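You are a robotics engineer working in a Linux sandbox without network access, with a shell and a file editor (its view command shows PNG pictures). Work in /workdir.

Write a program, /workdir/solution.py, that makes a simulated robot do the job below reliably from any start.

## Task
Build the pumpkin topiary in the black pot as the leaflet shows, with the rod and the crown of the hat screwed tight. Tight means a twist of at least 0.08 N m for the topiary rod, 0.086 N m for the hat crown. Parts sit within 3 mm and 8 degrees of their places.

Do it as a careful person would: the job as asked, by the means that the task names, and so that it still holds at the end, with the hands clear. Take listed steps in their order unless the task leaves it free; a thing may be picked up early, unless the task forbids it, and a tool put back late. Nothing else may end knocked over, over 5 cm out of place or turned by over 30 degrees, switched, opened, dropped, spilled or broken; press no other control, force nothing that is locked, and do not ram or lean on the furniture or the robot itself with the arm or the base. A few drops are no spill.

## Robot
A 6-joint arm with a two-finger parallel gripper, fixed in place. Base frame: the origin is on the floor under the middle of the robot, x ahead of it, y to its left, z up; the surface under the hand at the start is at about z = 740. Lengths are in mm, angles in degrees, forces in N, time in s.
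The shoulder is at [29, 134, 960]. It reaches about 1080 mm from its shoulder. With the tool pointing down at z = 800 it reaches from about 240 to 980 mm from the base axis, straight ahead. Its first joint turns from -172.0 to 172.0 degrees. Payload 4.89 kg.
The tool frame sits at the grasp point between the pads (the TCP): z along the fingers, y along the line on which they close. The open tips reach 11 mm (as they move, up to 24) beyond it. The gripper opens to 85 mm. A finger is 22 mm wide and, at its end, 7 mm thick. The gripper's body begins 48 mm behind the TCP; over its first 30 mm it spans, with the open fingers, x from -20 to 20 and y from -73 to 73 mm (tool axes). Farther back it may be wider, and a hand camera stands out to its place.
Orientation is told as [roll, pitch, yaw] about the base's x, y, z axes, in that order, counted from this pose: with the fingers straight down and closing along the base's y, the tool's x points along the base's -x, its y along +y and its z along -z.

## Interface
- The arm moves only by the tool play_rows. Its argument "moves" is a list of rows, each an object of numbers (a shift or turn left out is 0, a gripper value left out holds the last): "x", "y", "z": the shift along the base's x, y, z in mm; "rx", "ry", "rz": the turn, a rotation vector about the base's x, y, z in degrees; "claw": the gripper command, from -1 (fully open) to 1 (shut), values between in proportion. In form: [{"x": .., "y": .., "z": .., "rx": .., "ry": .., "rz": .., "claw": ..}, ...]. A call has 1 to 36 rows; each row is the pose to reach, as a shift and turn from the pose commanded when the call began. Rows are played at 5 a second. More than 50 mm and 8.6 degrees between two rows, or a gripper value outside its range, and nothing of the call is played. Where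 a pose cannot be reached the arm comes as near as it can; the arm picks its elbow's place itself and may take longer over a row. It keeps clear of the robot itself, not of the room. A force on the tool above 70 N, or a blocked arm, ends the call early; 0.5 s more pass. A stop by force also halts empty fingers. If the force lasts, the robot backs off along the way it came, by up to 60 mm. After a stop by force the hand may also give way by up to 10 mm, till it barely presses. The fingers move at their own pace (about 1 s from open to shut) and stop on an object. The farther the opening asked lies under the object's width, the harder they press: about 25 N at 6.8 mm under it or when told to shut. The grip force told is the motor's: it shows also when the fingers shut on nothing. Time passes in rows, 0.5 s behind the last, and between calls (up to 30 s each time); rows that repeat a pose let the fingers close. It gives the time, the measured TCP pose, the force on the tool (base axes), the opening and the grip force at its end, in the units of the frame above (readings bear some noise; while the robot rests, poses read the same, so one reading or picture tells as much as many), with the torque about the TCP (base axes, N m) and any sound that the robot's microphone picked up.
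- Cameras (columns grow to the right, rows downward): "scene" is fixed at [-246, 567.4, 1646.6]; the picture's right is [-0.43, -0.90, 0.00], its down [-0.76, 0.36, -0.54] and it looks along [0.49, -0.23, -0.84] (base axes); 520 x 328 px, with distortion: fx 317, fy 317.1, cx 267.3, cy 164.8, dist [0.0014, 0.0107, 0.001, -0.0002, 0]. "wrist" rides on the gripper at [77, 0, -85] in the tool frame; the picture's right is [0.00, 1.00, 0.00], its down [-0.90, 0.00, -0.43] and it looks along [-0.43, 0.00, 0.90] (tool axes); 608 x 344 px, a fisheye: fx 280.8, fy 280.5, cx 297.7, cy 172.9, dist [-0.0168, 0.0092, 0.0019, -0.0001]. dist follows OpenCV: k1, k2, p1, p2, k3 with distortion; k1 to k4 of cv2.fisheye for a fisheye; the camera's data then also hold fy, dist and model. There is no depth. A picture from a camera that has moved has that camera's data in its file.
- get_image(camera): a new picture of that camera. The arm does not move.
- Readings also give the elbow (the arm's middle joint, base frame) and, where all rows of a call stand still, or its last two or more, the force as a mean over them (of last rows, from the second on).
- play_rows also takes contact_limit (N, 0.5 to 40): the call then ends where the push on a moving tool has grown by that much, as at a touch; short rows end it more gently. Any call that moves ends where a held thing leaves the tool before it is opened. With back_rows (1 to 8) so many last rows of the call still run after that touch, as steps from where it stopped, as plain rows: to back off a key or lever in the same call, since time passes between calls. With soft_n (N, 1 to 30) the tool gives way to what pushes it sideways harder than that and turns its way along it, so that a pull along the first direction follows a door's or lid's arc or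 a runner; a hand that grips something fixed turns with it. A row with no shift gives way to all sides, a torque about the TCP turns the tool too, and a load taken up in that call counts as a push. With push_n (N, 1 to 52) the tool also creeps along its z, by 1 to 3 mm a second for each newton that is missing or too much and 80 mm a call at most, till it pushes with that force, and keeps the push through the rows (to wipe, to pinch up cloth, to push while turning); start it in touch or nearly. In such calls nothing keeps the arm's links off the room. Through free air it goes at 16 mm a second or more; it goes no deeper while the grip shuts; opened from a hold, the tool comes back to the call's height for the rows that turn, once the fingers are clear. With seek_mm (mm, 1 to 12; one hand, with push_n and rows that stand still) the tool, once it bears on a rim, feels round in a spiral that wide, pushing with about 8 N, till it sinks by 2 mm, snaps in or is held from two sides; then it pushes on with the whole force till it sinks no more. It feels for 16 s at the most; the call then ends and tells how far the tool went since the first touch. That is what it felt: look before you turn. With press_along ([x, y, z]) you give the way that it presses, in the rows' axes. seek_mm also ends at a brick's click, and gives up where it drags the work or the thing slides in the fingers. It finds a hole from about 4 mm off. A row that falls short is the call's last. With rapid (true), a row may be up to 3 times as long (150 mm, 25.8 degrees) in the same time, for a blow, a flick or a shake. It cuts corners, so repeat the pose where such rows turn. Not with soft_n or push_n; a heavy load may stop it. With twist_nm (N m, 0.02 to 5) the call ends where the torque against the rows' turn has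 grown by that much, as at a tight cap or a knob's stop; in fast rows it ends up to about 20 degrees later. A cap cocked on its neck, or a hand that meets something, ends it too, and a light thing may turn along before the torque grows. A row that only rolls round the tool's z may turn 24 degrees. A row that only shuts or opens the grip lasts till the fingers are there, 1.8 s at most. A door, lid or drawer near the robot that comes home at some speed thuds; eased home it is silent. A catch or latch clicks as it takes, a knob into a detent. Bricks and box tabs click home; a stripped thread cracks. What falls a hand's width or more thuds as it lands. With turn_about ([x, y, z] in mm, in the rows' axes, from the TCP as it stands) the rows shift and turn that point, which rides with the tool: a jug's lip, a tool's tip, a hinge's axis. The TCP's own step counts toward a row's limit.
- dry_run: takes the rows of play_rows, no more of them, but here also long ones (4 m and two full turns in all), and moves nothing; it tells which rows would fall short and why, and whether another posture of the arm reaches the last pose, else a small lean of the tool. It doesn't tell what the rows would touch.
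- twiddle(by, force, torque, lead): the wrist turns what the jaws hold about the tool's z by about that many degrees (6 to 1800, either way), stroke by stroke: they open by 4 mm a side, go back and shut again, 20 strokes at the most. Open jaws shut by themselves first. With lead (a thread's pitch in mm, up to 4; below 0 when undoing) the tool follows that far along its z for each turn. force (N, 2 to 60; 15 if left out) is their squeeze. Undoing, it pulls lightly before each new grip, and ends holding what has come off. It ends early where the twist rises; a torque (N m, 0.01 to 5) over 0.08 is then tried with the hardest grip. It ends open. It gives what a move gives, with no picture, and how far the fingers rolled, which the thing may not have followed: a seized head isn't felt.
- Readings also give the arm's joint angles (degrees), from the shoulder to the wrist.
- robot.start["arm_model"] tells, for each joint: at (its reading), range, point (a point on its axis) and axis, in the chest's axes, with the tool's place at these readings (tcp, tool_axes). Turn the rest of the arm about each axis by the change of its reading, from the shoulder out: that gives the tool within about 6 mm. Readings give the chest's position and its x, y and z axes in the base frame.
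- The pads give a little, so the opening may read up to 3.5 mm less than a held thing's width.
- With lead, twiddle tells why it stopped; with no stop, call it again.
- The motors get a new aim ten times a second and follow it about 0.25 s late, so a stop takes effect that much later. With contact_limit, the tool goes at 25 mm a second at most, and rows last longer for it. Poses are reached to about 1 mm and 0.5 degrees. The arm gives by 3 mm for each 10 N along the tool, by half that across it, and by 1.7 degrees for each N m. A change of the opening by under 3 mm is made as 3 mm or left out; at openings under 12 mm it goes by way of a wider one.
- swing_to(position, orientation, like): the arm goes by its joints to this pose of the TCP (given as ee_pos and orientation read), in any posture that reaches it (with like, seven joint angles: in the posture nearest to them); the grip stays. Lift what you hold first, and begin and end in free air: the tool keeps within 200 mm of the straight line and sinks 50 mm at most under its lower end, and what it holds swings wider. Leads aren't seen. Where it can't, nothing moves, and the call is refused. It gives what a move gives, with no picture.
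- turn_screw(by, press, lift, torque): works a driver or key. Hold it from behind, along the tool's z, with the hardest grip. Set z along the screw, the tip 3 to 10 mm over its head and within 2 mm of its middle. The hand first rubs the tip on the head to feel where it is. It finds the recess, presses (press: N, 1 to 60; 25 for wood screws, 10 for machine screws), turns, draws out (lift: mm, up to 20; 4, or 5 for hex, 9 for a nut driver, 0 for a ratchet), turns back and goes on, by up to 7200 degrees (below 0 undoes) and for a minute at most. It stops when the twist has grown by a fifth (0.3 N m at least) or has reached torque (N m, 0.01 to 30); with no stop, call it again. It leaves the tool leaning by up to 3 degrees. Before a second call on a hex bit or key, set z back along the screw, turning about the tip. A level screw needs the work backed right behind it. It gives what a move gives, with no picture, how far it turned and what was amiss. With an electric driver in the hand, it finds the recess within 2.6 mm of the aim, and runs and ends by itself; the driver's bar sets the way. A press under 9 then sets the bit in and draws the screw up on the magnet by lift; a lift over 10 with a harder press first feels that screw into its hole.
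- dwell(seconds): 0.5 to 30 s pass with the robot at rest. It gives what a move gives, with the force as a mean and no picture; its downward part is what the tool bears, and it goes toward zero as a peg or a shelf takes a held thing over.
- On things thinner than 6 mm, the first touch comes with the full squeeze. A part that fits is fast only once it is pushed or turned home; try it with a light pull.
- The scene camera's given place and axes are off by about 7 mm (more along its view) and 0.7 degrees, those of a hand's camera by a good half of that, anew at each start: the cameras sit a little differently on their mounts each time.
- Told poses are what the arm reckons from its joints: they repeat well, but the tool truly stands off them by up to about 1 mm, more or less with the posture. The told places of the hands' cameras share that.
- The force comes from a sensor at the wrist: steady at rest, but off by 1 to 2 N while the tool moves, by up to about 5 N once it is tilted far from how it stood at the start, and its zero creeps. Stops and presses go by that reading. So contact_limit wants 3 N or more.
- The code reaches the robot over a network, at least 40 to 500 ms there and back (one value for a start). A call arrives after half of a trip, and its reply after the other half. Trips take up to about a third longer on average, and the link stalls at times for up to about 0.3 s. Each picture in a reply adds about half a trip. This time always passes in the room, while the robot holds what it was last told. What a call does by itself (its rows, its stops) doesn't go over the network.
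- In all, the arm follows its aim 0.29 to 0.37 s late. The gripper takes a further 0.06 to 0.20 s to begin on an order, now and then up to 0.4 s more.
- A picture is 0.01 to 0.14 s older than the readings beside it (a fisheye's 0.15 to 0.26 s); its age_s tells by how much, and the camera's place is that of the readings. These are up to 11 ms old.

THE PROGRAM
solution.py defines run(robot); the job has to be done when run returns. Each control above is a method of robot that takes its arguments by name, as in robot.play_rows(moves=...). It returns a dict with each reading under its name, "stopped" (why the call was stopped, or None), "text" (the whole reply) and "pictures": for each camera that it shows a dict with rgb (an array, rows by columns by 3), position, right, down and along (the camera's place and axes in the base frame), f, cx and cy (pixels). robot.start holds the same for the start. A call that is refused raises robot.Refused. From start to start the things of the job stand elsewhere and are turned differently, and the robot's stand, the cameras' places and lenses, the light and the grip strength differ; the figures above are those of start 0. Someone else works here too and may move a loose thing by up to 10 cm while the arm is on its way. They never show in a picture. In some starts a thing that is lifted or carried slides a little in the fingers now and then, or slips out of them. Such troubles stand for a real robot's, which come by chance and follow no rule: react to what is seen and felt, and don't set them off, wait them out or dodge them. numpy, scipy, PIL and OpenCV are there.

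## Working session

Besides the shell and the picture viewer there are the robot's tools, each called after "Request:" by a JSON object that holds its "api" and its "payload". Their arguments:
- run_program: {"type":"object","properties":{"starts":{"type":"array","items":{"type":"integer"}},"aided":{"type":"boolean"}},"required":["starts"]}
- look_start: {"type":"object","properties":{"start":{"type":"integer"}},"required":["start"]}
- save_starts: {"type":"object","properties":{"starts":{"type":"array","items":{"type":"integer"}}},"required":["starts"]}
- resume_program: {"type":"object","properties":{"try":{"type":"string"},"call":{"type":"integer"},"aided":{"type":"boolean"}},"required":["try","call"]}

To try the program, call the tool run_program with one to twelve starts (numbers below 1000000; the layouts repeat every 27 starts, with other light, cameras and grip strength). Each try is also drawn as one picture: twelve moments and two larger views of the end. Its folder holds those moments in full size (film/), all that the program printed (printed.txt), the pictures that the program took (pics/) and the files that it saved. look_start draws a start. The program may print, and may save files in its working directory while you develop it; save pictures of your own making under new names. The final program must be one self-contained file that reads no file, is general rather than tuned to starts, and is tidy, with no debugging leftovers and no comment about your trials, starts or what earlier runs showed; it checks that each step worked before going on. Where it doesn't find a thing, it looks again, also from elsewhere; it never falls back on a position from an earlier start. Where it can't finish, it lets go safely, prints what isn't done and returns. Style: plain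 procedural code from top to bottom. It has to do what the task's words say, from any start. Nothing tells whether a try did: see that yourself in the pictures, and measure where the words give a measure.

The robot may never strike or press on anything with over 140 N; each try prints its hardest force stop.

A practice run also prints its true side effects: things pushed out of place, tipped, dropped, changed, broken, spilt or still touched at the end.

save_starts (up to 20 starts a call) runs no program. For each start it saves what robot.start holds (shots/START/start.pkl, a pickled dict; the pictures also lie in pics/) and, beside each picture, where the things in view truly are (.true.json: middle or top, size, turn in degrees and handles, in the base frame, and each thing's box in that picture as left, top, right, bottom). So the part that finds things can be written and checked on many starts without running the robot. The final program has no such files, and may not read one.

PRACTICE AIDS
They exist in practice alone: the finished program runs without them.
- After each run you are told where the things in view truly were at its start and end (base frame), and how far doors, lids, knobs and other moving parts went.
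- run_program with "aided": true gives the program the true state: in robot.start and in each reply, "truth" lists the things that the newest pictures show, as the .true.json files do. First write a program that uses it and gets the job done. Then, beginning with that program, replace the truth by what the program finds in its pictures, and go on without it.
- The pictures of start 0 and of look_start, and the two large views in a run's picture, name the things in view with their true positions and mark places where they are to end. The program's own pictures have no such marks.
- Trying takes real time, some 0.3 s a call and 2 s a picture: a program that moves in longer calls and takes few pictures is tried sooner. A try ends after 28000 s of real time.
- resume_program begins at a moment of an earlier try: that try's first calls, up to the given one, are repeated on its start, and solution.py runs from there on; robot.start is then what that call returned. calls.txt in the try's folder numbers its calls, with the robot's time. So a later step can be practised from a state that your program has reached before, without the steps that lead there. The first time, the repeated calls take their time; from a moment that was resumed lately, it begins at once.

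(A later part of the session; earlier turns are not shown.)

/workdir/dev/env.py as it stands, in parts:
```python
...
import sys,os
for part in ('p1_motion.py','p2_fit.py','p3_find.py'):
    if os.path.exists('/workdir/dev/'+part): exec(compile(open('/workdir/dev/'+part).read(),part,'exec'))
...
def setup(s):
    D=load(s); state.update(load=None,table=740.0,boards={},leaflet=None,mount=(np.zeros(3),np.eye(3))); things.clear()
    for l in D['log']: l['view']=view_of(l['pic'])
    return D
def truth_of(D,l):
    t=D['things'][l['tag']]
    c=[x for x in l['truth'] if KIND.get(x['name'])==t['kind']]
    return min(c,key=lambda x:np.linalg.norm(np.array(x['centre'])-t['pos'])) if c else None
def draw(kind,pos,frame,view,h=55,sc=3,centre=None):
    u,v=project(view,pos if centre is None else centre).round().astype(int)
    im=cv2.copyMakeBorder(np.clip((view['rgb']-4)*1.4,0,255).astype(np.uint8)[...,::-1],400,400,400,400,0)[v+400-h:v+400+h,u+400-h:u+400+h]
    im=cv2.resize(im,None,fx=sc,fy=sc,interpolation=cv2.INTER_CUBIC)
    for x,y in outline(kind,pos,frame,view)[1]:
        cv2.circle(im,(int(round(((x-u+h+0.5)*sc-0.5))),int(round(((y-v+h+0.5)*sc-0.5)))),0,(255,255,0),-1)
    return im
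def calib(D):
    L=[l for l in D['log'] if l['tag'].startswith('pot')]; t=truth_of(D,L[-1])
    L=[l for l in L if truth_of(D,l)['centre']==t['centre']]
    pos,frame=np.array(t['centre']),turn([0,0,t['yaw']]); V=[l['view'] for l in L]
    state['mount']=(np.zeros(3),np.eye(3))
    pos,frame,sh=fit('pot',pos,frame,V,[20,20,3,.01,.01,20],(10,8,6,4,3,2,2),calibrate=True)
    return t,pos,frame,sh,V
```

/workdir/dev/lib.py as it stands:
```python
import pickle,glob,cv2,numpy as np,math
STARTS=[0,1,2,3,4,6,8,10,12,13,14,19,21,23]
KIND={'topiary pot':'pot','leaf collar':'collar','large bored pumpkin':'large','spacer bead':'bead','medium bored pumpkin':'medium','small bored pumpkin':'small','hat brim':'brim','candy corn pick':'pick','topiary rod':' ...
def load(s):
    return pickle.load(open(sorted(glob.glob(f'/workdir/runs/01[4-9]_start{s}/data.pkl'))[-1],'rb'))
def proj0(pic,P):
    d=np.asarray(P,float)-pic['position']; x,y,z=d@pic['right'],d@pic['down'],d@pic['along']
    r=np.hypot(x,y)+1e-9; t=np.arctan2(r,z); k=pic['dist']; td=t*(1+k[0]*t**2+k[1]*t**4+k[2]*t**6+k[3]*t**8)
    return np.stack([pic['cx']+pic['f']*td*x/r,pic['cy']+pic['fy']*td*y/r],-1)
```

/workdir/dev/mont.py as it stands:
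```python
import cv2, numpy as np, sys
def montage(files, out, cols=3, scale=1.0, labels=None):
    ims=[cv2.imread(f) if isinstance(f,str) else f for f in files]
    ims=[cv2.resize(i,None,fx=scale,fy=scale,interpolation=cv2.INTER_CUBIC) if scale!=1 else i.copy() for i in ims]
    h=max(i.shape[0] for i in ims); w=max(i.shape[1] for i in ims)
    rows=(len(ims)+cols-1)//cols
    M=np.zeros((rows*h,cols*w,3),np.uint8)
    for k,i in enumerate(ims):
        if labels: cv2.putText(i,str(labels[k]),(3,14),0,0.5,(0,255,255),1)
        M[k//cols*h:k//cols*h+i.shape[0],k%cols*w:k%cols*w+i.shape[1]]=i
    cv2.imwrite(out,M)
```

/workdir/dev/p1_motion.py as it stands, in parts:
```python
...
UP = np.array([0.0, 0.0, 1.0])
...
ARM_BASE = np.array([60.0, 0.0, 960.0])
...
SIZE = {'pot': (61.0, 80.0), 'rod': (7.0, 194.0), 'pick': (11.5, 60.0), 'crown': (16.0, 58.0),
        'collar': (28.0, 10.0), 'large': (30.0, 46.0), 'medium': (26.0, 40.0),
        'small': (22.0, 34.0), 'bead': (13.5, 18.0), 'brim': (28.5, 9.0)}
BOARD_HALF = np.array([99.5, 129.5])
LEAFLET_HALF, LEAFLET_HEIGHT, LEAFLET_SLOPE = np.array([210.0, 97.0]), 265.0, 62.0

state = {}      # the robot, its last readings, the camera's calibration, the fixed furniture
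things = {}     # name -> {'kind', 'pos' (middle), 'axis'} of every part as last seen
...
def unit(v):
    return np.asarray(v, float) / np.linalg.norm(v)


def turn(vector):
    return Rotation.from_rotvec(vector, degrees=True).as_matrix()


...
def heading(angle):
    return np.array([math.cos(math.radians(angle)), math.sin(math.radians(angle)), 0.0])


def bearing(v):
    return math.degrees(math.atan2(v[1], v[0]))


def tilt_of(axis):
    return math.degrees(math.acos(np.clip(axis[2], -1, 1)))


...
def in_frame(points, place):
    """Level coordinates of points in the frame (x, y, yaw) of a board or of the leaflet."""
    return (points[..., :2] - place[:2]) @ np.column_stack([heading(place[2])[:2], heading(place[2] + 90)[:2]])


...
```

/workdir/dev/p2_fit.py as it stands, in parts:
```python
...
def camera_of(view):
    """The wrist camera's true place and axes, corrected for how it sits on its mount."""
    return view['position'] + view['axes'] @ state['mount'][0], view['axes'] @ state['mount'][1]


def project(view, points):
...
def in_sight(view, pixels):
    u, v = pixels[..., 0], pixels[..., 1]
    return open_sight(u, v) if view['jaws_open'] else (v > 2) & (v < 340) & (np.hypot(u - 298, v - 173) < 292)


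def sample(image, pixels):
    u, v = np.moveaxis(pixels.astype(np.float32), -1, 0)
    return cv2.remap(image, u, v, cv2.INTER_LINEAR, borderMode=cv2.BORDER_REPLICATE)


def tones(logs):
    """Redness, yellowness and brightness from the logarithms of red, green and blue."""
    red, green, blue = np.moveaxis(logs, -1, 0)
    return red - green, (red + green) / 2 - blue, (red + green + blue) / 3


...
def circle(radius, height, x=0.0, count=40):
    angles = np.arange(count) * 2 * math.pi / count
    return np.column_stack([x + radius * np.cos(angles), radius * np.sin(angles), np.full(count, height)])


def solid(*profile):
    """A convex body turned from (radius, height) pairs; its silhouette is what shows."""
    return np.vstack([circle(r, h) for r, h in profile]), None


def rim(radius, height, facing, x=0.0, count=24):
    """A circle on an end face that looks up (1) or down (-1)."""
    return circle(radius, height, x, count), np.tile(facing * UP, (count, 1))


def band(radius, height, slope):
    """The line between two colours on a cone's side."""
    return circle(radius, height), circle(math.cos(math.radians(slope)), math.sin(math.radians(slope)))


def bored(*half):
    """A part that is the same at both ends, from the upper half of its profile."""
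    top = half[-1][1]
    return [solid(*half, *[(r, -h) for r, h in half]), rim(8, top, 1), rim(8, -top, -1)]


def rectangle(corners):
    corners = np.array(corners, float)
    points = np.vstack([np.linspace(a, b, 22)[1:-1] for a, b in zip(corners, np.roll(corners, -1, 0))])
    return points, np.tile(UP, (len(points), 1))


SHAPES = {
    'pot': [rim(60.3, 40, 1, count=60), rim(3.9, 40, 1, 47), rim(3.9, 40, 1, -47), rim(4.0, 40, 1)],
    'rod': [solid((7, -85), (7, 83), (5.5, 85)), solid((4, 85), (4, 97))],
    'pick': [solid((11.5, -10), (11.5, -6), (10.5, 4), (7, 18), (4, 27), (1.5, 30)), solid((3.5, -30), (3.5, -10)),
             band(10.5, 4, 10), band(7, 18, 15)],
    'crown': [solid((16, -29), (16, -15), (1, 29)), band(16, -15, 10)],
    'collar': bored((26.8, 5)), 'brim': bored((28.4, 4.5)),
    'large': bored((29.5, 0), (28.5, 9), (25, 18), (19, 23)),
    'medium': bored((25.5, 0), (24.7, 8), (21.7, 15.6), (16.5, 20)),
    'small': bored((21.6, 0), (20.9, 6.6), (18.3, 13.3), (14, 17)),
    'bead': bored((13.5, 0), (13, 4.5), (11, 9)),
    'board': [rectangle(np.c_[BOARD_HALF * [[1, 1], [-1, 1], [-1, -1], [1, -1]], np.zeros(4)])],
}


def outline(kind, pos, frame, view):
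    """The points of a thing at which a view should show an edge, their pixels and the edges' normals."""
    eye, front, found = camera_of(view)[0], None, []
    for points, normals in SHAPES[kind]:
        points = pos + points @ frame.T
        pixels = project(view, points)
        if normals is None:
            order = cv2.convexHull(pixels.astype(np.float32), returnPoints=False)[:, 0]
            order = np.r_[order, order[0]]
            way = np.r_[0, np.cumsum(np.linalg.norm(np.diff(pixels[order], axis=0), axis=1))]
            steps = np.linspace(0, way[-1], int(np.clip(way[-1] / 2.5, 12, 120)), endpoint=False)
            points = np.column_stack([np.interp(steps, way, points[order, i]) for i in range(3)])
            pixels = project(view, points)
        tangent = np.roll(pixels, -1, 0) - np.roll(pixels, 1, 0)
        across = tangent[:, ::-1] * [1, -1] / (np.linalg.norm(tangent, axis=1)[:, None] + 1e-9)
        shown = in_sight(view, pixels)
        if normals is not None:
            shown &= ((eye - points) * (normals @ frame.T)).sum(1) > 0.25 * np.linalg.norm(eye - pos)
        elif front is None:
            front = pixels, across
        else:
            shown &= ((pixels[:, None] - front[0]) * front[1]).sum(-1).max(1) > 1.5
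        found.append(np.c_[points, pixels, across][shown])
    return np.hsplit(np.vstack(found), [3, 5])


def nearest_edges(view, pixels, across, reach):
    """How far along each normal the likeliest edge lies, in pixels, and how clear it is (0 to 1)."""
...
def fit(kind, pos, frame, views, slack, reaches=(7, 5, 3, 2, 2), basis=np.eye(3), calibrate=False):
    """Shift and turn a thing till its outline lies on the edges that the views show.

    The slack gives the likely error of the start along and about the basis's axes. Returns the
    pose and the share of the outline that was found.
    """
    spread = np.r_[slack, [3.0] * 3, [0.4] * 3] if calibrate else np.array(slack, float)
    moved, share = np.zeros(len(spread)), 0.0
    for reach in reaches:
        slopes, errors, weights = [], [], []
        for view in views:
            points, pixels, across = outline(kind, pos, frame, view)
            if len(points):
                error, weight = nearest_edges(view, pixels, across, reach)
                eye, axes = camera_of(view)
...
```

```bash
cd /workdir/dev; sed -i 's/np.r_\[slack, \[3.0\] \* 3, \[0.4\] \* 3\]/np.r_[slack, 2.5, 2.5, 7.0, 0.4, 0.4, 0.4]/' p2_fit.py; cat > t2.py <<'E'
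from env import *
import time
kinds=sys.argv[1].split(',')
def frame_of(axis):
    x=unit(np.cross([0.01,1,0.013],axis)); return np.column_stack([x,np.cross(axis,x),axis])
ims=[];labs=[];RES={}
for s in STARTS:
    D=setup(s); calib(D)
    for n,t in D['things'].items():
        k=t['kind']
        if k not in kinds: continue
        L=[l for l in D['log'] if l['tag']==n]; tr=truth_of(D,L[-1]); V=[l['view'] for l in L]
        if np.linalg.norm(tr['centre']-t['pos'])>5: continue
        tl=tr['tilt']; 
        if k not in('pick','crown','rod'): tl=min(tl,180-tl)
        ax=[UP] if tl<5 else [heading(a)*math.sin(math.radians(tl))+UP*math.cos(math.radians(tl)) for a in range(0,360,20)]
        t0=time.time()
        pos,fr,sh=max((fit(k,np.array(tr['centre']),frame_of(a),V,[10,10,10,20,20,20],(5,3,2,2)) for a in ax),key=lambda r:r[2])
        print(s,n,'err',pos-tr['centre'],'tilt %.1f/%d'%(tilt_of(fr[:,2]),tl),'dir %.0f yaw %.0f'%(bearing(fr[:,2]),tr['yaw']),'share %.2f'%sh,'%.2fs'%(time.time()-t0))
        for v in V:
            ims.append(draw(k,pos,fr,v,int(sys.argv[2]),int(sys.argv[3]))); labs.append(f'{s} {n}')
            full=SHAPES[k]
            for i,piece in enumerate(full):
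                SHAPES[k]=[piece] if piece[1] is not None or i==0 else [full[0],piece]
                P,px,ac=outline(k,pos,fr,v)
                if i and piece[1] is None:
                    SHAPES[k]=[full[0]]; m=len(outline(k,pos,fr,v)[0]); P,px,ac=P[m:],px[m:],ac[m:]
                if len(P):
                    e,w=nearest_edges(v,px,ac,3); mm=np.linalg.norm(camera_of(v)[0]-pos)/281
                    if piece[1] is not None:
                        c=pos+fr@piece[0].mean(0); e=e*np.sign(((px-project(v,c))*ac).sum(1))
                    h=(P-pos)@fr[:,2]
                    if k not in('pick','crown','rod'): h=np.abs(h)
                    RES.setdefault((k,i),[]).append(np.c_[h,e*mm,w])
            SHAPES[k]=full
for key,r in RES.items():
    r=np.vstack(r); r=r[r[:,2]>0.5]; b=np.round(r[:,0]/2)*2
    print(key,' '.join('%d:%.2f(%d)'%(x,np.median(r[b==x,1]),(b==x).sum()) for x in np.unique(b) if (b==x).sum()>15))
montage(ims[:40],'m1.png',cols=8,labels=labs)
E
python t2.py medium,large,small,bead 40 3
```

```text
0 large3 err [ 0.52  0.45 -1.88] tilt 2.1/0 dir -48 yaw -150 share 0.61 0.01s
0 bead4 err [ 1.03  0.39 -0.23] tilt 0.4/0 dir 22 yaw -40 share 0.73 0.01s
0 medium5 err [ 1.28 -0.04 -0.64] tilt 0.4/0 dir -113 yaw 122 share 0.62 0.01s
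0 bead6 err [ 0.47  0.18 -0.42] tilt 0.6/0 dir 62 yaw -22 share 0.76 0.01s
0 small7 err [ 0.32 -1.01 -0.4 ] tilt 0.1/0 dir -38 yaw -45 share 0.74 0.01s
1 large3 err [-0.97 -0.93 -1.44] tilt 2.2/0 dir -57 yaw 113 share 0.53 0.01s
1 bead4 err [-1.02 -1.14  0.63] tilt 0.9/0 dir 170 yaw -104 share 0.71 0.01s
1 medium5 err [-0.22 -0.71 -0.3 ] tilt 98.2/82 dir -134 yaw -39 share 0.54 0.27s
1 bead6 err [-0.81 -0.83 -0.07] tilt 0.6/0 dir 167 yaw -135 share 0.66 0.01s
1 small7 err [-0.9   0.32  0.31] tilt 0.7/0 dir 18 yaw -33 share 0.69 0.01s
2 large3 err [-0.35  0.2  -2.34] tilt 2.5/0 dir -65 yaw 143 share 0.52 0.01s
2 bead4 err [ 0.52 -0.2  -0.31] tilt 1.0/0 dir -41 yaw 152 share 0.69 0.01s
2 medium5 err [ 0.85  0.08 -0.68] tilt 98.6/82 dir -134 yaw 124 share 0.57 0.27s
2 bead6 err [-0.21  0.44 -1.41] tilt 91.3/86 dir 133 yaw -139 share 0.70 0.18s
2 small7 err [ 0.63  0.11 -0.24] tilt 0.5/0 dir 5 yaw -46 share 0.68 0.01s
3 large3 err [ 0.08 -0.73 -1.53] tilt 3.5/0 dir 15 yaw 87 share 0.57 0.01s
3 bead4 err [ 0.62 -0.19  0.11] tilt 0.1/0 dir 157 yaw 146 share 0.68 0.01s
3 medium5 err [ 0.58 -0.14 -0.65] tilt 0.4/0 dir -28 yaw 143 share 0.59 0.02s
3 bead6 err [ 0.54 -0.04  0.22] tilt 0.9/0 dir -101 yaw 79 share 0.73 0.01s
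3 small7 err [ 0.31 -0.8   0.36] tilt 0.8/0 dir 18 yaw -93 share 0.73 0.01s
4 large3 err [ 0.2  -0.61 -1.99] tilt 0.7/0 dir -138 yaw 124 share 0.53 0.01s
4 bead4 err [ 0.14 -0.95 -0.05] tilt 1.1/0 dir 61 yaw -98 share 0.73 0.01s
4 medium5 err [-0.43 -0.95 -0.61] tilt 18.9/19 dir -79 yaw -66 share 0.53 0.26s
4 bead6 err [ 0.7  -0.02 -1.1 ] tilt 43.2/41 dir -138 yaw -122 share 0.72 0.18s
4 small7 err [-0.21 -1.44 -0.33] tilt 0.5/0 dir -1 yaw -45 share 0.72 0.01s
6 large3 err [-0.4  -0.02 -1.99] tilt 1.7/0 dir -58 yaw 20 share 0.51 0.01s
6 bead4 err [ 0.01  0.49 -0.9 ] tilt 0.4/0 dir -36 yaw 127 share 0.80 0.01s
6 medium5 err [-0.07 -0.4  -0.13] tilt 62.2/62 dir -133 yaw -79 share 0.57 0.26s
6 bead6 err [ 0.37  0.25 -1.33] tilt 94.4/86 dir -46 yaw -133 share 0.69 0.18s
6 small7 err [ 0.55  0.42 -0.09] tilt 0.6/0 dir 23 yaw -34 share 0.71 0.01s
8 large3 err [ 0.48  0.68 -2.81] tilt 0.7/0 dir 57 yaw 82 share 0.58 0.01s
8 bead4 err [ 0.38  0.51 -0.84] tilt 0.7/0 dir 126 yaw -34 share 0.72 0.01s
8 medium5 err [ 0.04  0.49 -1.23] tilt 81.7/82 dir 43 yaw 99 share 0.57 0.25s
8 bead6 err [ 0.24  0.34 -1.05] tilt 0.1/0 dir -99 yaw -93 share 0.69 0.01s
8 small7 err [ 0.47 -0.54 -0.81] tilt 0.6/0 dir 100 yaw -47 share 0.72 0.01s
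10 large3 err [-0.41  0.85 -2.03] tilt 2.0/0 dir -9 yaw -116 share 0.55 0.01s
10 bead4 err [-0.38  1.11 -0.04] tilt 0.8/0 dir 173 yaw -45 share 0.79 0.01s
10 medium5 err [0.2  0.85 0.36] tilt 61.8/62 dir -140 yaw -86 share 0.60 0.32s
10 bead6 err [-0.08  1.59 -0.22] tilt 0.7/0 dir -32 yaw -69 share 0.72 0.02s
10 small7 err [0.32 0.86 0.26] tilt 0.1/0 dir -33 yaw -45 share 0.73 0.01s
12 large3 err [ 0.06  0.69 -2.31] tilt 1.1/0 dir -157 yaw 143 share 0.53 0.01s
12 bead4 err [-0.05  1.13 -0.41] tilt 0.4/0 dir -156 yaw -122 share 0.75 0.01s
12 medium5 err [ 0.42  0.2  -0.92] tilt 81.6/82 dir 44 yaw -48 share 0.50 0.25s
12 bead6 err [-0.3   0.38 -0.36] tilt 1.2/0 dir 39 yaw -39 share 0.65 0.01s
12 small7 err [-0.15  0.11 -0.26] tilt 0.7/0 dir 139 yaw -45 share 0.71 0.01s
13 large3 err [-0.28 -0.07 -3.42] tilt 24.1/24 dir 140 yaw 41 share 0.56 0.23s
13 bead4 err [-0.79  0.83 -1.31] tilt 0.5/0 dir 153 yaw -107 share 0.69 0.01s
13 medium5 err [-0.09  0.81 -1.55] tilt 0.4/0 dir -2 yaw -46 share 0.53 0.02s
13 bead6 err [-0.41  1.18 -1.38] tilt 0.7/0 dir 98 yaw 39 share 0.68 0.01s
13 small7 err [ 0.53  1.28 -1.17] tilt 0.3/0 dir 105 yaw -54 share 0.71 0.01s
14 large3 err [-0.21  0.5  -1.56] tilt 1.3/0 dir 176 yaw 136 share 0.53 0.01s
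14 bead4 err [-0.42  0.02 -1.02] tilt 92.7/86 dir -46 yaw 63 share 0.77 0.18s
14 medium5 err [ 0.01  0.68 -0.59] tilt 81.6/82 dir 142 yaw -138 share 0.58 0.26s
14 bead6 err [ 0.02  0.23 -0.14] tilt 0.5/0 dir -75 yaw 25 share 0.71 0.01s
14 small7 err [ 0.15  0.72 -0.11] tilt 0.7/0 dir -59 yaw -44 share 0.73 0.01s
19 large3 err [-0.62  0.7  -0.83] tilt 2.5/0 dir -61 yaw 56 share 0.55 0.01s
19 bead4 err [0.16 0.26 1.18] tilt 0.5/0 dir -85 yaw 22 share 0.74 0.01s
19 medium5 err [-0.26  0.29 -0.25] tilt 26.7/27 dir -138 yaw -78 share 0.48 0.28s
19 bead6 err [-0.31  0.87  0.89] tilt 2.2/0 dir -15 yaw -45 share 0.65 0.01s
19 small7 err [0.14 0.41 0.88] tilt 0.4/0 dir -48 yaw -45 share 0.71 0.01s
21 large3 err [-0.18  0.07 -2.02] tilt 0.9/0 dir -63 yaw 134 share 0.57 0.01s
21 bead4 err [-0.38 -0.31 -1.04] tilt 82.3/86 dir -130 yaw -36 share 0.71 0.18s
21 medium5 err [-0.47  0.84 -0.8 ] tilt 0.1/0 dir -91 yaw -110 share 0.62 0.02s
21 bead6 err [-0.3   0.17 -0.12] tilt 0.5/0 dir -62 yaw -30 share 0.69 0.01s
21 small7 err [-0.78  0.52  0.34] tilt 1.6/0 dir 37 yaw -45 share 0.74 0.01s
23 large3 err [-0.3   0.31 -1.62] tilt 1.9/0 dir -129 yaw 161 share 0.50 0.01s
23 bead4 err [ 0.24 -0.32 -0.25] tilt 0.2/0 dir -30 yaw -97 share 0.72 0.01s
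23 medium5 err [-0.63 -0.07 -0.71] tilt 0.2/0 dir -109 yaw -173 share 0.59 0.02s
23 bead6 err [ 0.02  0.26 -0.53] tilt 0.5/0 dir -79 yaw -145 share 0.69 0.01s
23 small7 err [-0.14 -0.45 -0.08] tilt 0.3/0 dir 42 yaw -45 share 0.74 0.01s
('large', 0) 0:-0.86(391) 2:-0.76(93) 4:-0.79(83) 6:-0.57(83) 8:-1.01(580) 10:-1.06(530) 12:-0.45(62) 14:-0.54(79) 16:-0.32(72) 18:-0.45(1708)
('large', 1) 22:-0.19(498) 24:-0.18(510)
('bead', 0) 0:-0.70(398) 2:-0.50(154) 4:-0.34(1062) 6:0.08(187) 8:-0.09(931) 10:-0.10(754)
('bead', 1) 8:-0.35(896) 10:-0.32(904)
('medium', 0) 0:-0.06(224) 2:0.08(103) 4:0.12(117) 6:0.10(109) 8:-0.02(703) 10:0.17(101) 12:0.21(109) 14:0.11(102) 16:-0.02(1004) 18:0.38(93) 20:-0.08(559)
('medium', 1) 20:-0.43(888)
('small', 0) 0:-0.56(281) 2:-0.45(81) 4:-0.47(98) 6:-0.46(769) 8:-0.17(80) 10:-0.10(80) 12:-0.07(77) 14:-0.02(1347)
('small', 1) 16:-0.42(507) 18:-0.46(501)
('medium', 2) 20:-0.24(96)
('bead', 2) 8:0.17(33) 10:0.08(38)
```

```bash
cd /workdir/dev; cat > t3.py <<'E'
from env import *
from scipy.optimize import minimize
def frame_of(axis):
    x=unit(np.cross([0.01,1,0.013],axis)); return np.column_stack([x,np.cross(axis,x),axis])
kinds=sys.argv[1].split(',')
cases={k:[] for k in kinds}
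for s in STARTS:
    D=setup(s); t0,ppos,_,_,_=calib(D)
    for n,t in D['things'].items():
        k=t['kind']
        if k not in kinds: continue
        L=[l for l in D['log'] if l['tag']==n]; tr=truth_of(D,L[-1]); V=[l['view'] for l in L]
        if np.linalg.norm(tr['centre']-t['pos'])>5: continue
        tl=tr['tilt']
        if k not in('pick','crown','rod'): tl=min(tl,180-tl)
        ax=[UP] if tl<5 else [heading(a)*math.sin(math.radians(tl))+UP*math.cos(math.radians(tl)) for a in range(0,360,20)]
        pos,fr,sh=max((fit(k,np.array(tr['centre']),frame_of(a),V,[10,10,10,20,20,20],(5,3,2,2)) for a in ax),key=lambda r:r[2])
        cases[k].append([state['mount'],V,pos,fr,np.array(tr['centre'])+(ppos-t0['centre']),tl])
def barrel(H):
    return lambda x: [solid(*[(x[0]*(1-x[1]*abs(f)**x[2]),f*H) for f in (-1,-.9,-.75,-.55,-.3,0,.3,.55,.75,.9,1)]),rim(x[3],x[4],1),rim(x[3],-x[4],-1)]
M={'large':(barrel(23),[29,.4,3,7.7,23]),'medium':(barrel(20),[25.5,.35,3,7.7,20]),'small':(barrel(17),[21.2,.35,3,7.7,17]),'bead':(barrel(9),[13,.17,3,7.7,9]),
 'collar':(lambda x:[solid((x[0],-x[1]),(x[0],x[1])),rim(x[2],x[3],1)],[26.8,5,7.8,5]),
 'brim':(lambda x:[solid((x[0],-x[1]),(x[0],x[1])),rim(x[2],x[3],1)],[28.4,4.5,7.8,4.5]),
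 'crown':(lambda x:[solid((x[0],-29),(x[0],x[1]),(x[2],x[3])),band(x[0],x[1],10)],[16,-15,1,29]),
 'rod':(lambda x:[solid((x[0],x[1]),(x[0],x[2]),(x[3],x[4])),solid((x[5],x[4]),(x[5],x[6]))],[7,-75,83,5.5,85,4,97]),
 'pick':(lambda x:[solid((x[0],-10),(x[1],-6),(x[2],x[3]),(x[4],x[5]),(x[6],27),(x[7],30)),solid((3.5,-30),(3.5,-10)),band(x[2],x[3],10),band(x[4],x[5],15)],[11.5,11.5,10.5,4,7,18,4,1.5])}
for k in kinds:
    f,x=M[k]; x=np.array(x,float)
    def ev(x,refit=False):
        SHAPES[k]=f(x); tot=[]
        for c in cases[k]:
            state['mount']=c[0]; pos,fr,sh=fit(k,c[2],c[3],c[1],[10,10,10,20,20,20],(2,)); tot.append(sh)
            if refit: c[2],c[3]=pos,fr
        return np.mean(tot)
    best=ev(x,True); print(k,'start',best)
    for d in (1,.6,.4,.3,.2,.1):
        for i in range(len(x)):
            st=d*(0.05 if k in('large','medium','small','bead') and i==1 else 1)
            for sg in (1,-1):
                while True:
                    y=x.copy(); y[i]+=sg*st; e=ev(y)
                    if e>best+2e-4: best,x=e,y
                    else: break
        best=ev(x,True)
    E=np.array([c[2]-c[4] for c in cases[k]]); T=[abs(min(tilt_of(c[3][:,2]),180-tilt_of(c[3][:,2]) if k not in('pick','crown','rod') else 999)-c[5]) for c in cases[k]]
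    print(k,x,'share %.3f'%best,'err mean',E.mean(0),'sd',E.std(0),'tilt err',np.round(np.percentile(T,[50,90,100]),1),flush=True)
E
(python t3.py large,medium,small,bead,collar > o1.txt &  python t3.py brim,crown,rod,pick > o2.txt; wait); cat o1.txt o2.txt
```

```text
large start 0.6215287752301443
large [28.3   0.42  3.    7.5  21.2 ] share 0.784 err mean [-0.03 -0.12  1.07] sd [0.35 0.49 0.28] tilt err [0.5 0.7 1.6]
medium start 0.5724155993132723
medium [25.4   0.33  3.    7.4  19.3 ] share 0.596 err mean [ 0.15 -0.16  0.04] sd [0.55 0.37 0.35] tilt err [0.3 0.8 0.9]
small start 0.7176849820821636
small [20.6   0.26  3.    7.5  15.5 ] share 0.835 err mean [ 0.18 -0.24  0.72] sd [0.45 0.57 0.16] tilt err [0.5 0.9 1. ]
bead start 0.7719580304085676
bead [12.9   0.16  2.3   7.5   8.  ] share 0.816 err mean [ 0.08 -0.09  0.38] sd [0.39 0.61 0.4 ] tilt err [0.8 1.9 5.4]
collar start 0.49015193952939196
collar [27.9  5.   7.3  5. ] share 0.603 err mean [-0.02 -0.22  0.01] sd [0.48 0.4  0.39] tilt err [0.5 0.8 1.1]
brim start 0.7285980677363504
brim [28.   3.9  7.9  4.1] share 0.854 err mean [-0.07 -0.21 -0.02] sd [0.49 0.38 0.43] tilt err [0.3 0.5 0.9]
crown start 0.8460270321549702
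crown [ 15.6 -14.7   1.4  28.1] share 0.915 err mean [ 0.2  -0.22  0.06] sd [0.39 0.47 0.15] tilt err [0.1 0.2 0.3]
rod start 0.6869823749349343
rod [  6.8 -73.   83.3   5.5  85.    3.7  97. ] share 0.715 err mean [-0.2  -0.23 -1.87] sd [0.46 0.57 0.19] tilt err [0.1 0.2 0.3]
pick start 0.651867770364943
pick [ 9.7 10.9 10.7  3.4  6.9 17.9  4.3 -0.1] share 0.756 err mean [-0.08 -0.34  0.33] sd [0.8  0.75 0.35] tilt err [0.2 0.6 1.2]
```

```bash
cd /workdir/dev; python - <<'E'
import pickle,json,numpy as np,math,glob
for s in range(27):
    st=pickle.load(open(f'../shots/{s}/start.pkl','rb'))
    T={}
    for f in glob.glob(f'../shots/{s}/pics/*.true.json'):
        for t in json.load(open(f))['things']: T[(t['name'],tuple(t['centre']))]=t
    pot=[t for t in T.values() if 'pot' in t['name']][0]['centre']; az=lambda c: math.degrees(math.atan2(c[1],c[0]-60)); r=lambda c: math.hypot(c[1],c[0]-60)
    P=[t['centre'] for t in T.values() if 'leaflet' not in t['name']]
    print(s,st['ee_pos'],'hand az %.0f r %.0f pot az %.0f r %.0f'%(az(st['ee_pos']),r(st['ee_pos']),az(pot),r(pot)),'az %.0f..%.0f r %.0f..%.0f'%(min(map(az,P))-az(pot),max(map(az,P))-az(pot),min(map(r,P)),max(map(r,P))))
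E
```

```text
0 [424.9, 221.3, 1114.6] hand az 31 r 427 pot az 54 r 507 az -47..41 r 302..724
1 [389.8, 214.5, 1024.8] hand az 33 r 393 pot az 61 r 447 az -44..36 r 416..804
2 [382.3, 484.6, 1068.4] hand az 56 r 582 pot az 49 r 562 az -31..37 r 496..818
3 [482.9, 199.1, 1056.6] hand az 25 r 467 pot az 19 r 459 az -54..32 r 371..723
4 [175.3, 532.3, 1123.6] hand az 78 r 545 pot az 56 r 606 az -39..32 r 463..868
5 [559.2, 35.2, 1056.3] hand az 4 r 500 pot az 48 r 495 az -49..48 r 398..695
6 [421.7, 327.1, 1018.8] hand az 42 r 488 pot az 45 r 660 az -36..37 r 479..785
7 [550.7, 102.5, 1040.9] hand az 12 r 501 pot az 54 r 482 az -40..40 r 320..735
8 [456.5, 280.8, 1088.9] hand az 35 r 486 pot az 47 r 445 az -41..54 r 410..788
9 [188.4, 474.8, 1080.9] hand az 75 r 492 pot az 38 r 574 az -29..42 r 533..723
10 [-5.3, 560.8, 1125.5] hand az 97 r 565 pot az 58 r 703 az -39..31 r 567..1008
11 [302.9, 332.2, 1100.5] hand az 54 r 412 pot az 34 r 552 az -24..42 r 487..812
12 [-43.4, 452.2, 1042.1] hand az 103 r 464 pot az 65 r 601 az -45..31 r 418..805
13 [478.4, 233.0, 1020.1] hand az 29 r 479 pot az 59 r 576 az -45..38 r 341..727
14 [193.4, 467.7, 1051.1] hand az 74 r 486 pot az 49 r 469 az -51..44 r 390..698
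15 [419.7, 242.8, 1044.7] hand az 34 r 434 pot az 64 r 602 az -39..27 r 529..869
16 [596.5, 63.8, 1021.7] hand az 7 r 540 pot az 51 r 573 az -43..41 r 448..764
17 [330.5, 444.5, 1078.9] hand az 59 r 520 pot az 61 r 435 az -50..29 r 404..762
18 [149.5, 407.0, 1056.3] hand az 78 r 417 pot az 53 r 507 az -37..32 r 502..746
19 [299.5, 341.3, 1022.2] hand az 55 r 417 pot az 62 r 672 az -37..34 r 496..849
20 [518.5, 223.9, 1090.7] hand az 26 r 510 pot az 47 r 542 az -34..45 r 419..781
21 [514.1, 360.4, 1102.9] hand az 38 r 580 pot az 52 r 562 az -44..33 r 406..742
22 [593.1, -7.5, 1058.8] hand az -1 r 533 pot az 44 r 465 az -35..38 r 441..733
23 [471.6, 377.8, 1109.5] hand az 43 r 559 pot az 38 r 637 az -37..32 r 498..783
24 [560.4, 8.9, 1104.1] hand az 1 r 500 pot az 53 r 568 az -49..40 r 399..775
25 [190.5, 547.3, 1082.3] hand az 77 r 563 pot az 49 r 430 az -41..44 r 348..760
26 [597.8, 78.7, 1092.3] hand az 8 r 544 pot az 54 r 618 az -38..31 r 528..767
```

```bash
cd /workdir/dev; python - <<'E'
s=open('p2_fit.py').read()
i=s.index("def bored"); j=s.index("def rectangle")
s=s[:i]+'''def barrel(radius, half, taper):
    """A bored part with a bulging side, the same at both ends."""
    side = [(radius * (1 - taper * abs(f) ** 3), half * f) for f in (-1, -0.8, -0.5, 0, 0.5, 0.8, 1)]
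    return [solid(*side), rim(7.5, 0.96 * half, 1), rim(7.5, -0.96 * half, -1)]


'''+s[j:]
i=s.index("SHAPES = {"); j=s.index("def outline")
s=s[:i]+'''SHAPES = {
    'pot': [rim(60.3, 40, 1, count=60), rim(3.9, 40, 1, 47), rim(3.9, 40, 1, -47), rim(4.0, 40, 1)],
    'rod': [solid((6.8, -85), (6.8, 82), (5.5, 83.5)), solid((3.7, 83.5), (3.7, 95.5))],
    'pick': [solid((9.8, -10), (11, -6), (10.7, 3.6), (7, 18), (4.2, 27), (0.5, 30)), solid((3.5, -30), (3.5, -10)),
             band(10.7, 3.6, 10), band(7, 18, 15)],
    'crown': [solid((15.6, -29), (15.6, -14.7), (1.4, 28)), band(15.6, -14.7, 10)],
    'collar': barrel(27.9, 5, 0), 'brim': barrel(28, 4.1, 0), 'bead': barrel(12.9, 8.8, 0.17),
    'large': barrel(28.4, 22.8, 0.39), 'medium': barrel(25.3, 20, 0.33), 'small': barrel(20.7, 16.7, 0.3),
    'board': [rectangle(np.c_[BOARD_HALF * [[1, 1], [-1, 1], [-1, -1], [1, -1]], np.zeros(4)])],
    'leaflet': [rectangle(LEAFLET_FACE)],
}


'''+s[j:]
open('p2_fit.py','w').write(s)
s=open('p1_motion.py').read()
s=s.replace("""LEAFLET_HALF, LEAFLET_HEIGHT, LEAFLET_SLOPE = np.array([210.0, 97.0]), 265.0, 62.0
""","""LEAFLET_HALF, LEAFLET_HEIGHT, LEAFLET_SLOPE = np.array([210.0, 97.0]), 265.0, 62.0
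LEAFLET_FACE = np.array([[-210, -97, 0], [210, -97, 0], [210, 44, 265], [-210, 44, 265]], float)
""")
open('p1_motion.py','w').write(s)
E
cat > p3_find.py <<'E'


# ---------------------------------------------------------------- finding things

def ramp(value, low, high):
    return np.clip((value - low) / (high - low), 0, 1)


def colour_map(view, colour):
    """How much each pixel of a view looks like a colour (0 to 1), with the table as neutral grey."""
    red, yellow, light = (tone - grey for tone, grey in zip(tones(np.log(view['rgb'])), state['grey']))
    if colour == 'green':
        return ramp(-red, 0.09, 0.16) * ramp(yellow, 0.1, 0.2)
    if colour == 'orange':
        return ramp(red, 0.42, 0.55) * ramp(yellow, 0.5, 0.8)
    if colour == 'yellow':
        return ramp(yellow, 0.6, 0.85) * ramp(red, 0.0, 0.1) * ramp(red, 0.55, 0.42)
    if colour == 'purple':
        return ramp(-yellow, 0.2, 0.4)
    if colour == 'black':
        return ramp(-light, 0.7, 1.1) * ramp(np.abs(yellow), 0.4, 0.25) * ramp(np.abs(red), 0.3, 0.2)
    if colour == 'white':
        return ramp(red - 0.2 * yellow, 0.01, 0.03) * ramp(yellow, 0.2, 0.13) * ramp(light, -1.0, -0.7)
    if colour == 'wood':
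        return ramp(yellow, 0.12, 0.22) * ramp(yellow, 0.8, 0.6) * ramp(red, 0.05, 0.11) * ramp(red, 0.4, 0.3)
    return np.clip(yellow - 0.5 * light, -0.2, 1.0)


def clear_map(view):
    """The pixels of a view that the fingers, the pot with its load and the leaflet leave free."""
    rows, columns = view['rgb'].shape[:2]
    clear = in_sight(view, np.dstack(np.meshgrid(np.arange(columns), np.arange(rows)))).astype(np.float32)
    bodies = [thing['pos'] + solid(*[(SIZE[thing['kind']][0] + 3, SIZE[thing['kind']][1] * f) for f in (-0.5, 0.5)])[0]
              for thing in things.values() if thing.get('placed')]
    if state['leaflet'] is not None:
        x, y, yaw = state['leaflet']
        bodies.append([x, y, state['table']] + rectangle(LEAFLET_FACE)[0] @ turn([0, 0, yaw]).T)
    for body in bodies:
        cv2.fillConvexPoly(clear, cv2.convexHull(project(view, body).astype(np.int32)), 0)
    return clear


def level_grid(centre, half, cell):
    steps = np.arange(-half, half + 1, cell)
    return np.dstack(np.meshgrid(centre[0] + steps, centre[1] + steps))


def plan_view(views, colour, grid, height):
    """The mean over the views of a colour on a level plane, and how much of it they see."""
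    points = np.dstack([grid, np.full(grid.shape[:2], state['table'] + height)])
    total, seen = 0, 0
    for view in views:
        pixels = project(view, points)
        weight = sample(view['clear'], pixels) * ramp(np.linalg.norm(points - view['position'], axis=2), 850, 550)
        total, seen = total + weight * sample(colour_map(view, colour), pixels), seen + weight
    return (total / (seen + 0.3)).astype(np.float32), seen / (seen + 0.3)


def spot_response(plan, radius, cell):
    """How much more of a colour lies within the radius than just beyond it."""
    reach = round((1.3 * radius + 12) / cell)
    away = np.linalg.norm(level_grid((0, 0), reach * cell, cell), axis=2)
    inner, outer = away < 0.9 * radius, (away > 1.2 * radius + 3) & (away <= reach * cell)
    return cv2.filter2D(plan, -1, inner / inner.sum() - outer / outer.sum())


def peaks(response, grid, apart, count):
    response, found = response.copy(), []
    for _ in range(count):
        best = np.unravel_index(np.argmax(response), response.shape)
        found.append((grid[best], float(response[best])))
        response[np.linalg.norm(grid - grid[best], axis=2) < apart] = -1
    return found


def best_place(layers, grid, yaws):
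    """Where (x, y, yaw) patterns match plans best; a layer is a plan and its pattern(x, y)."""
    cell = grid[0, 1, 0] - grid[0, 0, 0]
    offsets, options = level_grid((0, 0), 260 // cell * cell, cell), []
    for yaw in yaws:
        x, y = np.moveaxis(in_frame(offsets, np.array([0, 0, yaw])), -1, 0)
        response = sum(cv2.filter2D(plan, -1, pattern(x, y), borderType=cv2.BORDER_CONSTANT) for plan, pattern in layers)
        options.append((*peaks(response, grid, 0, 1)[0], yaw))
    spot, score, yaw = max(options, key=lambda option: option[1])
    return np.r_[spot, yaw], score


def contrast(inner, outer):
    return inner / inner.sum() - outer / outer.sum()


def fit_furniture(kind, place, height, views, reaches):
    pos, frame, share = fit(kind, np.r_[place[:2], state['table'] + height], turn([0, 0, place[2]]), views,
                            [8, 8, 0.3, 0.01, 0.01, 3], reaches)
    return np.r_[pos[:2], bearing(frame[:, 0])], share


def find_leaflet(views):
    """The leaflet is a sloping sheet of white paper that faces the robot from beyond the pot."""
    state['leaflet'] = None
    pot, layers = things['pot']['pos'], []
    for view in views:
        view['clear'] = clear_map(view)
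    grid = level_grid(pot + 300 * heading(bearing(pot - ARM_BASE)), 480, 8)
    for height in (0, 50, 110, 170):
        row = np.interp(height, LEAFLET_FACE[1:3, 2], LEAFLET_FACE[1:3, 1])
        plan, seen = plan_view(views, 'white', grid, height)

        def pattern(x, y, row=row, foot=height == 0):
            strip, within = (y > row) & (y < row + 17), np.abs(x) < LEAFLET_HALF[0]
            beside = strip & ~within & (np.abs(x) < LEAFLET_HALF[0] + 35)
            return contrast(strip & within, beside | (foot & within & (y < row) & (y > row - 20)))
        layers.append((plan - 0.3 * seen.astype(np.float32), pattern))
    place, score = best_place(layers, grid, bearing(pot - ARM_BASE) - 90 + np.arange(-45, 46, 3))
    if score > 0.6:
        state['leaflet'] = fit_furniture('leaflet', place, 0, views, (8, 6, 4, 3))[0]
    return score


def find_boards(views, grid):
    """The two wooden boards; the sharper outline tells which is the thick one."""
    def pattern(x, y):
        beyond = np.maximum(np.abs(x) - BOARD_HALF[0], np.abs(y) - BOARD_HALF[1])
        return contrast((beyond < 0) & (beyond > -40), (beyond > 4) & (beyond < 24))
    plan, boards = plan_view(views, 'wood', grid, 15)[0], {}
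    for number in range(2):
        place, score = best_place([(plan, pattern)], grid, range(0, 180, 4))
        plan[(np.abs(in_frame(grid, place)) < BOARD_HALF + 10).all(2)] = 0
        fits = [(*fit_furniture('board', place, height, views, (7, 5, 3, 2, 2)), height) for height in (12, 26)]
        place, share, height = max(fits, key=lambda option: option[1])
        if score > 0.3:
            boards[number] = np.r_[place, height]
        if DEBUG: print('   board %.2f'%score,[round(f[1],2) for f in fits],end='')
    state['boards'] = boards


def find_pot(views):
    """Find the pot by its green top and the holes in it. Returns whether it was there."""
    things.pop('pot', None)
    for view in views:
        view['clear'] = in_sight(view, np.dstack(np.meshgrid(*map(np.arange, view['rgb'].shape[1::-1])))).astype(np.float32)
    grid = level_grid(np.mean([view['position'] for view in views], 0), 540, 6)
    (spot, score), = peaks(spot_response(plan_view(views, 'green', grid, 80)[0], 60, 6), grid, 0, 1)
    if score < 0.45:
        return False
    slack = [15, 15, 1, 0.01, 0.01, 15]
    pos = fit('pot', np.r_[spot, state['table'] + 40], np.eye(3), views, slack, (10, 6, 3))[0]
    pos, frame, share = max((fit('pot', pos, turn([0, 0, yaw]), views, slack, (4, 2, 2)) for yaw in range(0, 180, 6)),
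                            key=lambda option: option[2])
    if DEBUG: print('   pot %.2f %.2f'%(score,share),end='')
    things['pot'] = {'kind': 'pot', 'pos': pos, 'axis': UP, 'frame': frame, 'placed': True}
    return True
E
cat >> env.py <<'E'
DEBUG=True
def set_grey(views):
    ring=things['pot']['pos']+np.vstack([circle(r,-40) for r in (85,100,115,130)])
    S=[]
    for v in views:
        px=project(v,ring); S.append(sample(v['rgb'],px[None])[0][in_sight(v,px)])
    state['grey']=np.median(tones(np.log(np.vstack(S))),axis=1)
E
cat > t4.py <<'E'
from env import *
import time
for s in STARTS:
    D=setup(s); calib(D); V=[l['view'] for l in D['log'] if l['tag'] in('survey','leaf')]
    state['grey']=np.array([0,0.08,4.9]); t0=time.time()
    print(s,end=''); find_pot(V); set_grey(V)
    tp=[t for t in D['log'][2]['truth'] if 'pot' in t['name']][0]
    print(' poterr',things['pot']['pos']-tp['centre'],'%.0f'%((bearing(things['pot']['frame'][:,0])-tp['yaw']+90)%180-90),end='')
    sc=find_leaflet(V); print(' leaf %.2f'%sc,None if state['leaflet'] is None else state['leaflet']-D['leaflet'],end='')
    for v in V: v['clear']=clear_map(v)
    find_boards(V,level_grid(things['pot']['pos'],600,4))
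    for b in state['boards'].values():
        t=min(D['boards'].values(),key=lambda x:np.linalg.norm(x[:2]-b[:2])); e=b-t; e[2]=(e[2]+90)%180-90; print(e,end='')
    print(' %.1fs'%(time.time()-t0))
E
python t4.py
```

```text
0   pot 0.89 0.77 poterr [-0.37  0.92 -3.48] 0 leaf 1.72 [1.2  2.58 0.53]   board 0.82 [0.38, 0.59]   board 0.74 [0.58, 0.27][0.95 1.11 0.52 0.  ][0.93 1.5  0.03 0.  ] 1.3s
1   pot 0.77 0.78 poterr [-1.42 -0.27 -1.75] 0 leaf 1.63 [ 25.05 -18.83   8.87]   board 0.80 [0.29, 0.67]   board 0.80 [0.69, 0.23][-1.14  1.82 -0.07  0.  ][-0.51 -0.18 -0.08  0.  ] 1.2s
2   pot 0.87 0.80 poterr [ 0.14  1.54 -4.13] 0 leaf 1.48 [-32.11  20.38 -15.74]   board 0.79 [0.6, 0.25]   board 0.78 [0.38, 0.55][ 0.65  1.7  -0.05  0.  ][ 0.51  1.02 -0.19  0.  ] 1.3s
3   pot 0.75 0.77 poterr [ 0.79 -0.16 -4.12] -0 leaf 1.83 [3.37 0.23 0.57]   board 0.80 [0.39, 0.59]   board 0.71 [0.56, 0.25][ 1.83 -0.6  -0.46  0.  ][ 2.11  1.09 -0.13  0.  ] 1.2s
4   pot 0.90 0.82 poterr [-0.12 -0.62 -3.87] 0 leaf 1.25 [2.58 1.38 0.33]   board 0.79 [0.34, 0.56]   board 0.73 [0.58, 0.26][ 0.69 -0.56 -0.37  0.  ][ 0.29 -0.79 -0.12  0.  ] 1.3s
6   pot 0.91 0.75 poterr [ 1.08  0.6  -3.65] -0 leaf 1.55 [2.58 4.85 0.51]   board 0.73 [0.29, 0.58]   board 0.70 [0.55, 0.27][ 0.34  1.36 -0.35  0.  ][1.51 1.05 0.16 0.  ] 1.3s
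8   pot 0.84 0.73 poterr [ 0.35  0.12 -4.38] 0 leaf 1.76 [ 0.85  3.23 -0.18]   board 0.82 [0.36, 0.51]   board 0.78 [0.54, 0.23][1.61 0.86 0.01 0.  ][0.66 0.56 0.07 0.  ] 1.3s
10   pot 0.92 0.82 poterr [ 0.04  1.92 -2.64] 0Traceback (most recent call last):
  File "/workdir/dev/t4.py", line 9, in <module>
    sc=find_leaflet(V); print(' leaf %.2f'%sc,None if state['leaflet'] is None else state['leaflet']-D['leaflet'],end='')
                                                                                    ~~~~~~~~~~~~~~~~^~~~~~~~~~~~~
TypeError: unsupported operand type(s) for -: 'float' and 'NoneType'
```

```bash
cd /workdir/dev; cat > t5.py <<'E'
from env import *
import env
def frame_of(axis):
    x=unit(np.cross([0.01,1,0.013],axis)); return np.column_stack([x,np.cross(axis,x),axis])
SHAPES['potrim']=SHAPES['pot'][:1]
for s in (0,1,4,8,12,19):
  for gam in (1,1.5,2.2):
    D=setup(s)
    for l in D['log']:
        l['view']['rgb']=cv2.GaussianBlur(((l['pic']['rgb'].astype(np.float32)+4)/100)**gam*100,(0,0),0.7)
    t,pos,fr,sh,V=calib(D); out=[]
    S=[l['view'] for l in D['log'][:5]]
    def res(k,pos,fr,V):
        E=[]
        for v in V:
            P,px,ac=outline(k,pos,fr,v)
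            if len(P): e,w=nearest_edges(v,px,ac,3); sg=np.sign(((px-project(v,pos+40*UP*(k=='potrim')))*ac).sum(1)); E.append((e*sg)[w>.5])
        return np.median(np.concatenate(E))
    out=['pot z %.2f'%(pos[2]-780),'near %.2f far %.2f'%(res('potrim',pos,fr,V),res('potrim',pos,fr,S))]
    for n,th in D['things'].items():
        if th['kind'] in('crown','small','brim'):
            k=th['kind']; V=[l['view'] for l in D['log'] if l['tag']==n]; SHAPES['x']=SHAPES[k][:1]
            p,f,sh=max((fit(k,th['pos'],turn([a,b,0]),V,[10,10,10,20,20,20]) for a,b in((0,0),(20,0),(-20,0),(0,20),(0,-20))),key=lambda r:r[2])
            out.append('%s z %.2f near %.2f far %.2f'%(k,p[2]-th['pos'][2],res('x',p,f,V),res('x',p,f,S)))
    print(s,gam,*out,sep=' | ')
E
python t5.py
```

```text
0 | 1 | pot z -0.49 | near 0.04 far 0.23 | small z -0.03 near 0.48 far -0.12 | brim z -0.96 near 0.08 far -0.01 | crown z -0.36 near 0.04 far -0.33
0 | 1.5 | pot z -0.40 | near 0.08 far 0.24 | small z 0.36 near 0.51 far 0.05 | brim z -0.84 near 0.13 far 0.05 | crown z -0.59 near 0.24 far -0.11
0 | 2.2 | pot z -0.35 | near 0.12 far 0.30 | small z 1.02 near 0.52 far 0.26 | brim z -0.60 near 0.17 far 0.22 | crown z -0.91 near 0.44 far 0.07
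1 | 1 | pot z -0.00 | near 0.06 far 0.33 | small z 0.67 near 0.39 far -0.28 | brim z 0.48 near -0.06 far -0.13 | crown z 0.02 near -0.08 far -0.13
1 | 1.5 | pot z 0.11 | near 0.09 far 0.23 | small z 0.95 near 0.51 far -0.03 | brim z 0.43 near 0.07 far -0.02 | crown z -0.29 near 0.12 far -0.01
1 | 2.2 | pot z 0.22 | near 0.16 far 0.18 | small z 1.62 near 0.62 far 0.20 | brim z 0.42 near 0.22 far 0.07 | crown z -0.50 near 0.38 far 0.15
4 | 1 | pot z -0.53 | near 0.04 far 0.05 | small z 0.21 near 0.31 far -0.29 | brim z -0.35 near -0.01 far -0.17 | crown z -0.80 near -0.02 far -0.27
4 | 1.5 | pot z -0.34 | near 0.08 far 0.18 | small z 0.66 near 0.42 far -0.14 | brim z -0.22 near 0.03 far -0.16 | crown z -0.90 near 0.22 far -0.09
4 | 2.2 | pot z -0.20 | near 0.12 far 0.27 | small z 1.30 near 0.49 far 0.09 | brim z 0.02 near 0.12 far 0.10 | crown z -1.14 near 0.46 far 0.10
8 | 1 | pot z -1.16 | near 0.06 far 0.11 | small z -0.33 near 0.25 far -0.30 | brim z -1.90 near -0.07 far -0.04 | crown z -1.23 near 0.01 far -0.02
8 | 1.5 | pot z -1.09 | near 0.10 far 0.13 | small z -0.13 near 0.40 far -0.14 | brim z -1.89 near 0.08 far 0.10 | crown z -1.41 near 0.22 far 0.09
8 | 2.2 | pot z -1.03 | near 0.12 far 0.11 | small z 0.47 near 0.54 far -0.00 | brim z -1.77 near 0.28 far 0.19 | crown z -1.75 near 0.42 far 0.34
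12 | 1 | pot z -0.89 | near 0.08 far 0.11 | small z 0.03 near 0.35 far -0.37 | brim z -0.28 near -0.16 far -0.29 | crown z -0.66 near -0.09 far -0.47
12 | 1.5 | pot z -0.82 | near 0.10 far 0.29 | small z -0.07 near 0.63 far -0.12 | brim z -0.37 near 0.05 far -0.08 | crown z -1.03 near 0.17 far -0.04
12 | 2.2 | pot z -0.66 | near 0.17 far 0.39 | small z 0.81 near 0.61 far 0.16 | brim z -0.24 near 0.27 far 0.14 | crown z -1.42 near 0.40 far 0.41
19 | 1 | pot z 0.32 | near 0.04 far 0.05 | small z 1.40 near 0.34 far -0.36 | brim z -0.18 near -0.07 far -0.35 | crown z 0.14 near -0.17 far -0.50
19 | 1.5 | pot z 0.49 | near 0.06 far 0.18 | small z 1.42 near 0.57 far -0.10 | brim z -0.15 near 0.09 far -0.21 | crown z -0.13 near 0.12 far -0.18
19 | 2.2 | pot z 0.69 | near 0.12 far 0.33 | small z 2.27 near 0.55 far 0.17 | brim z 0.14 near 0.34 far -0.01 | crown z -0.34 near 0.44 far 0.25
```

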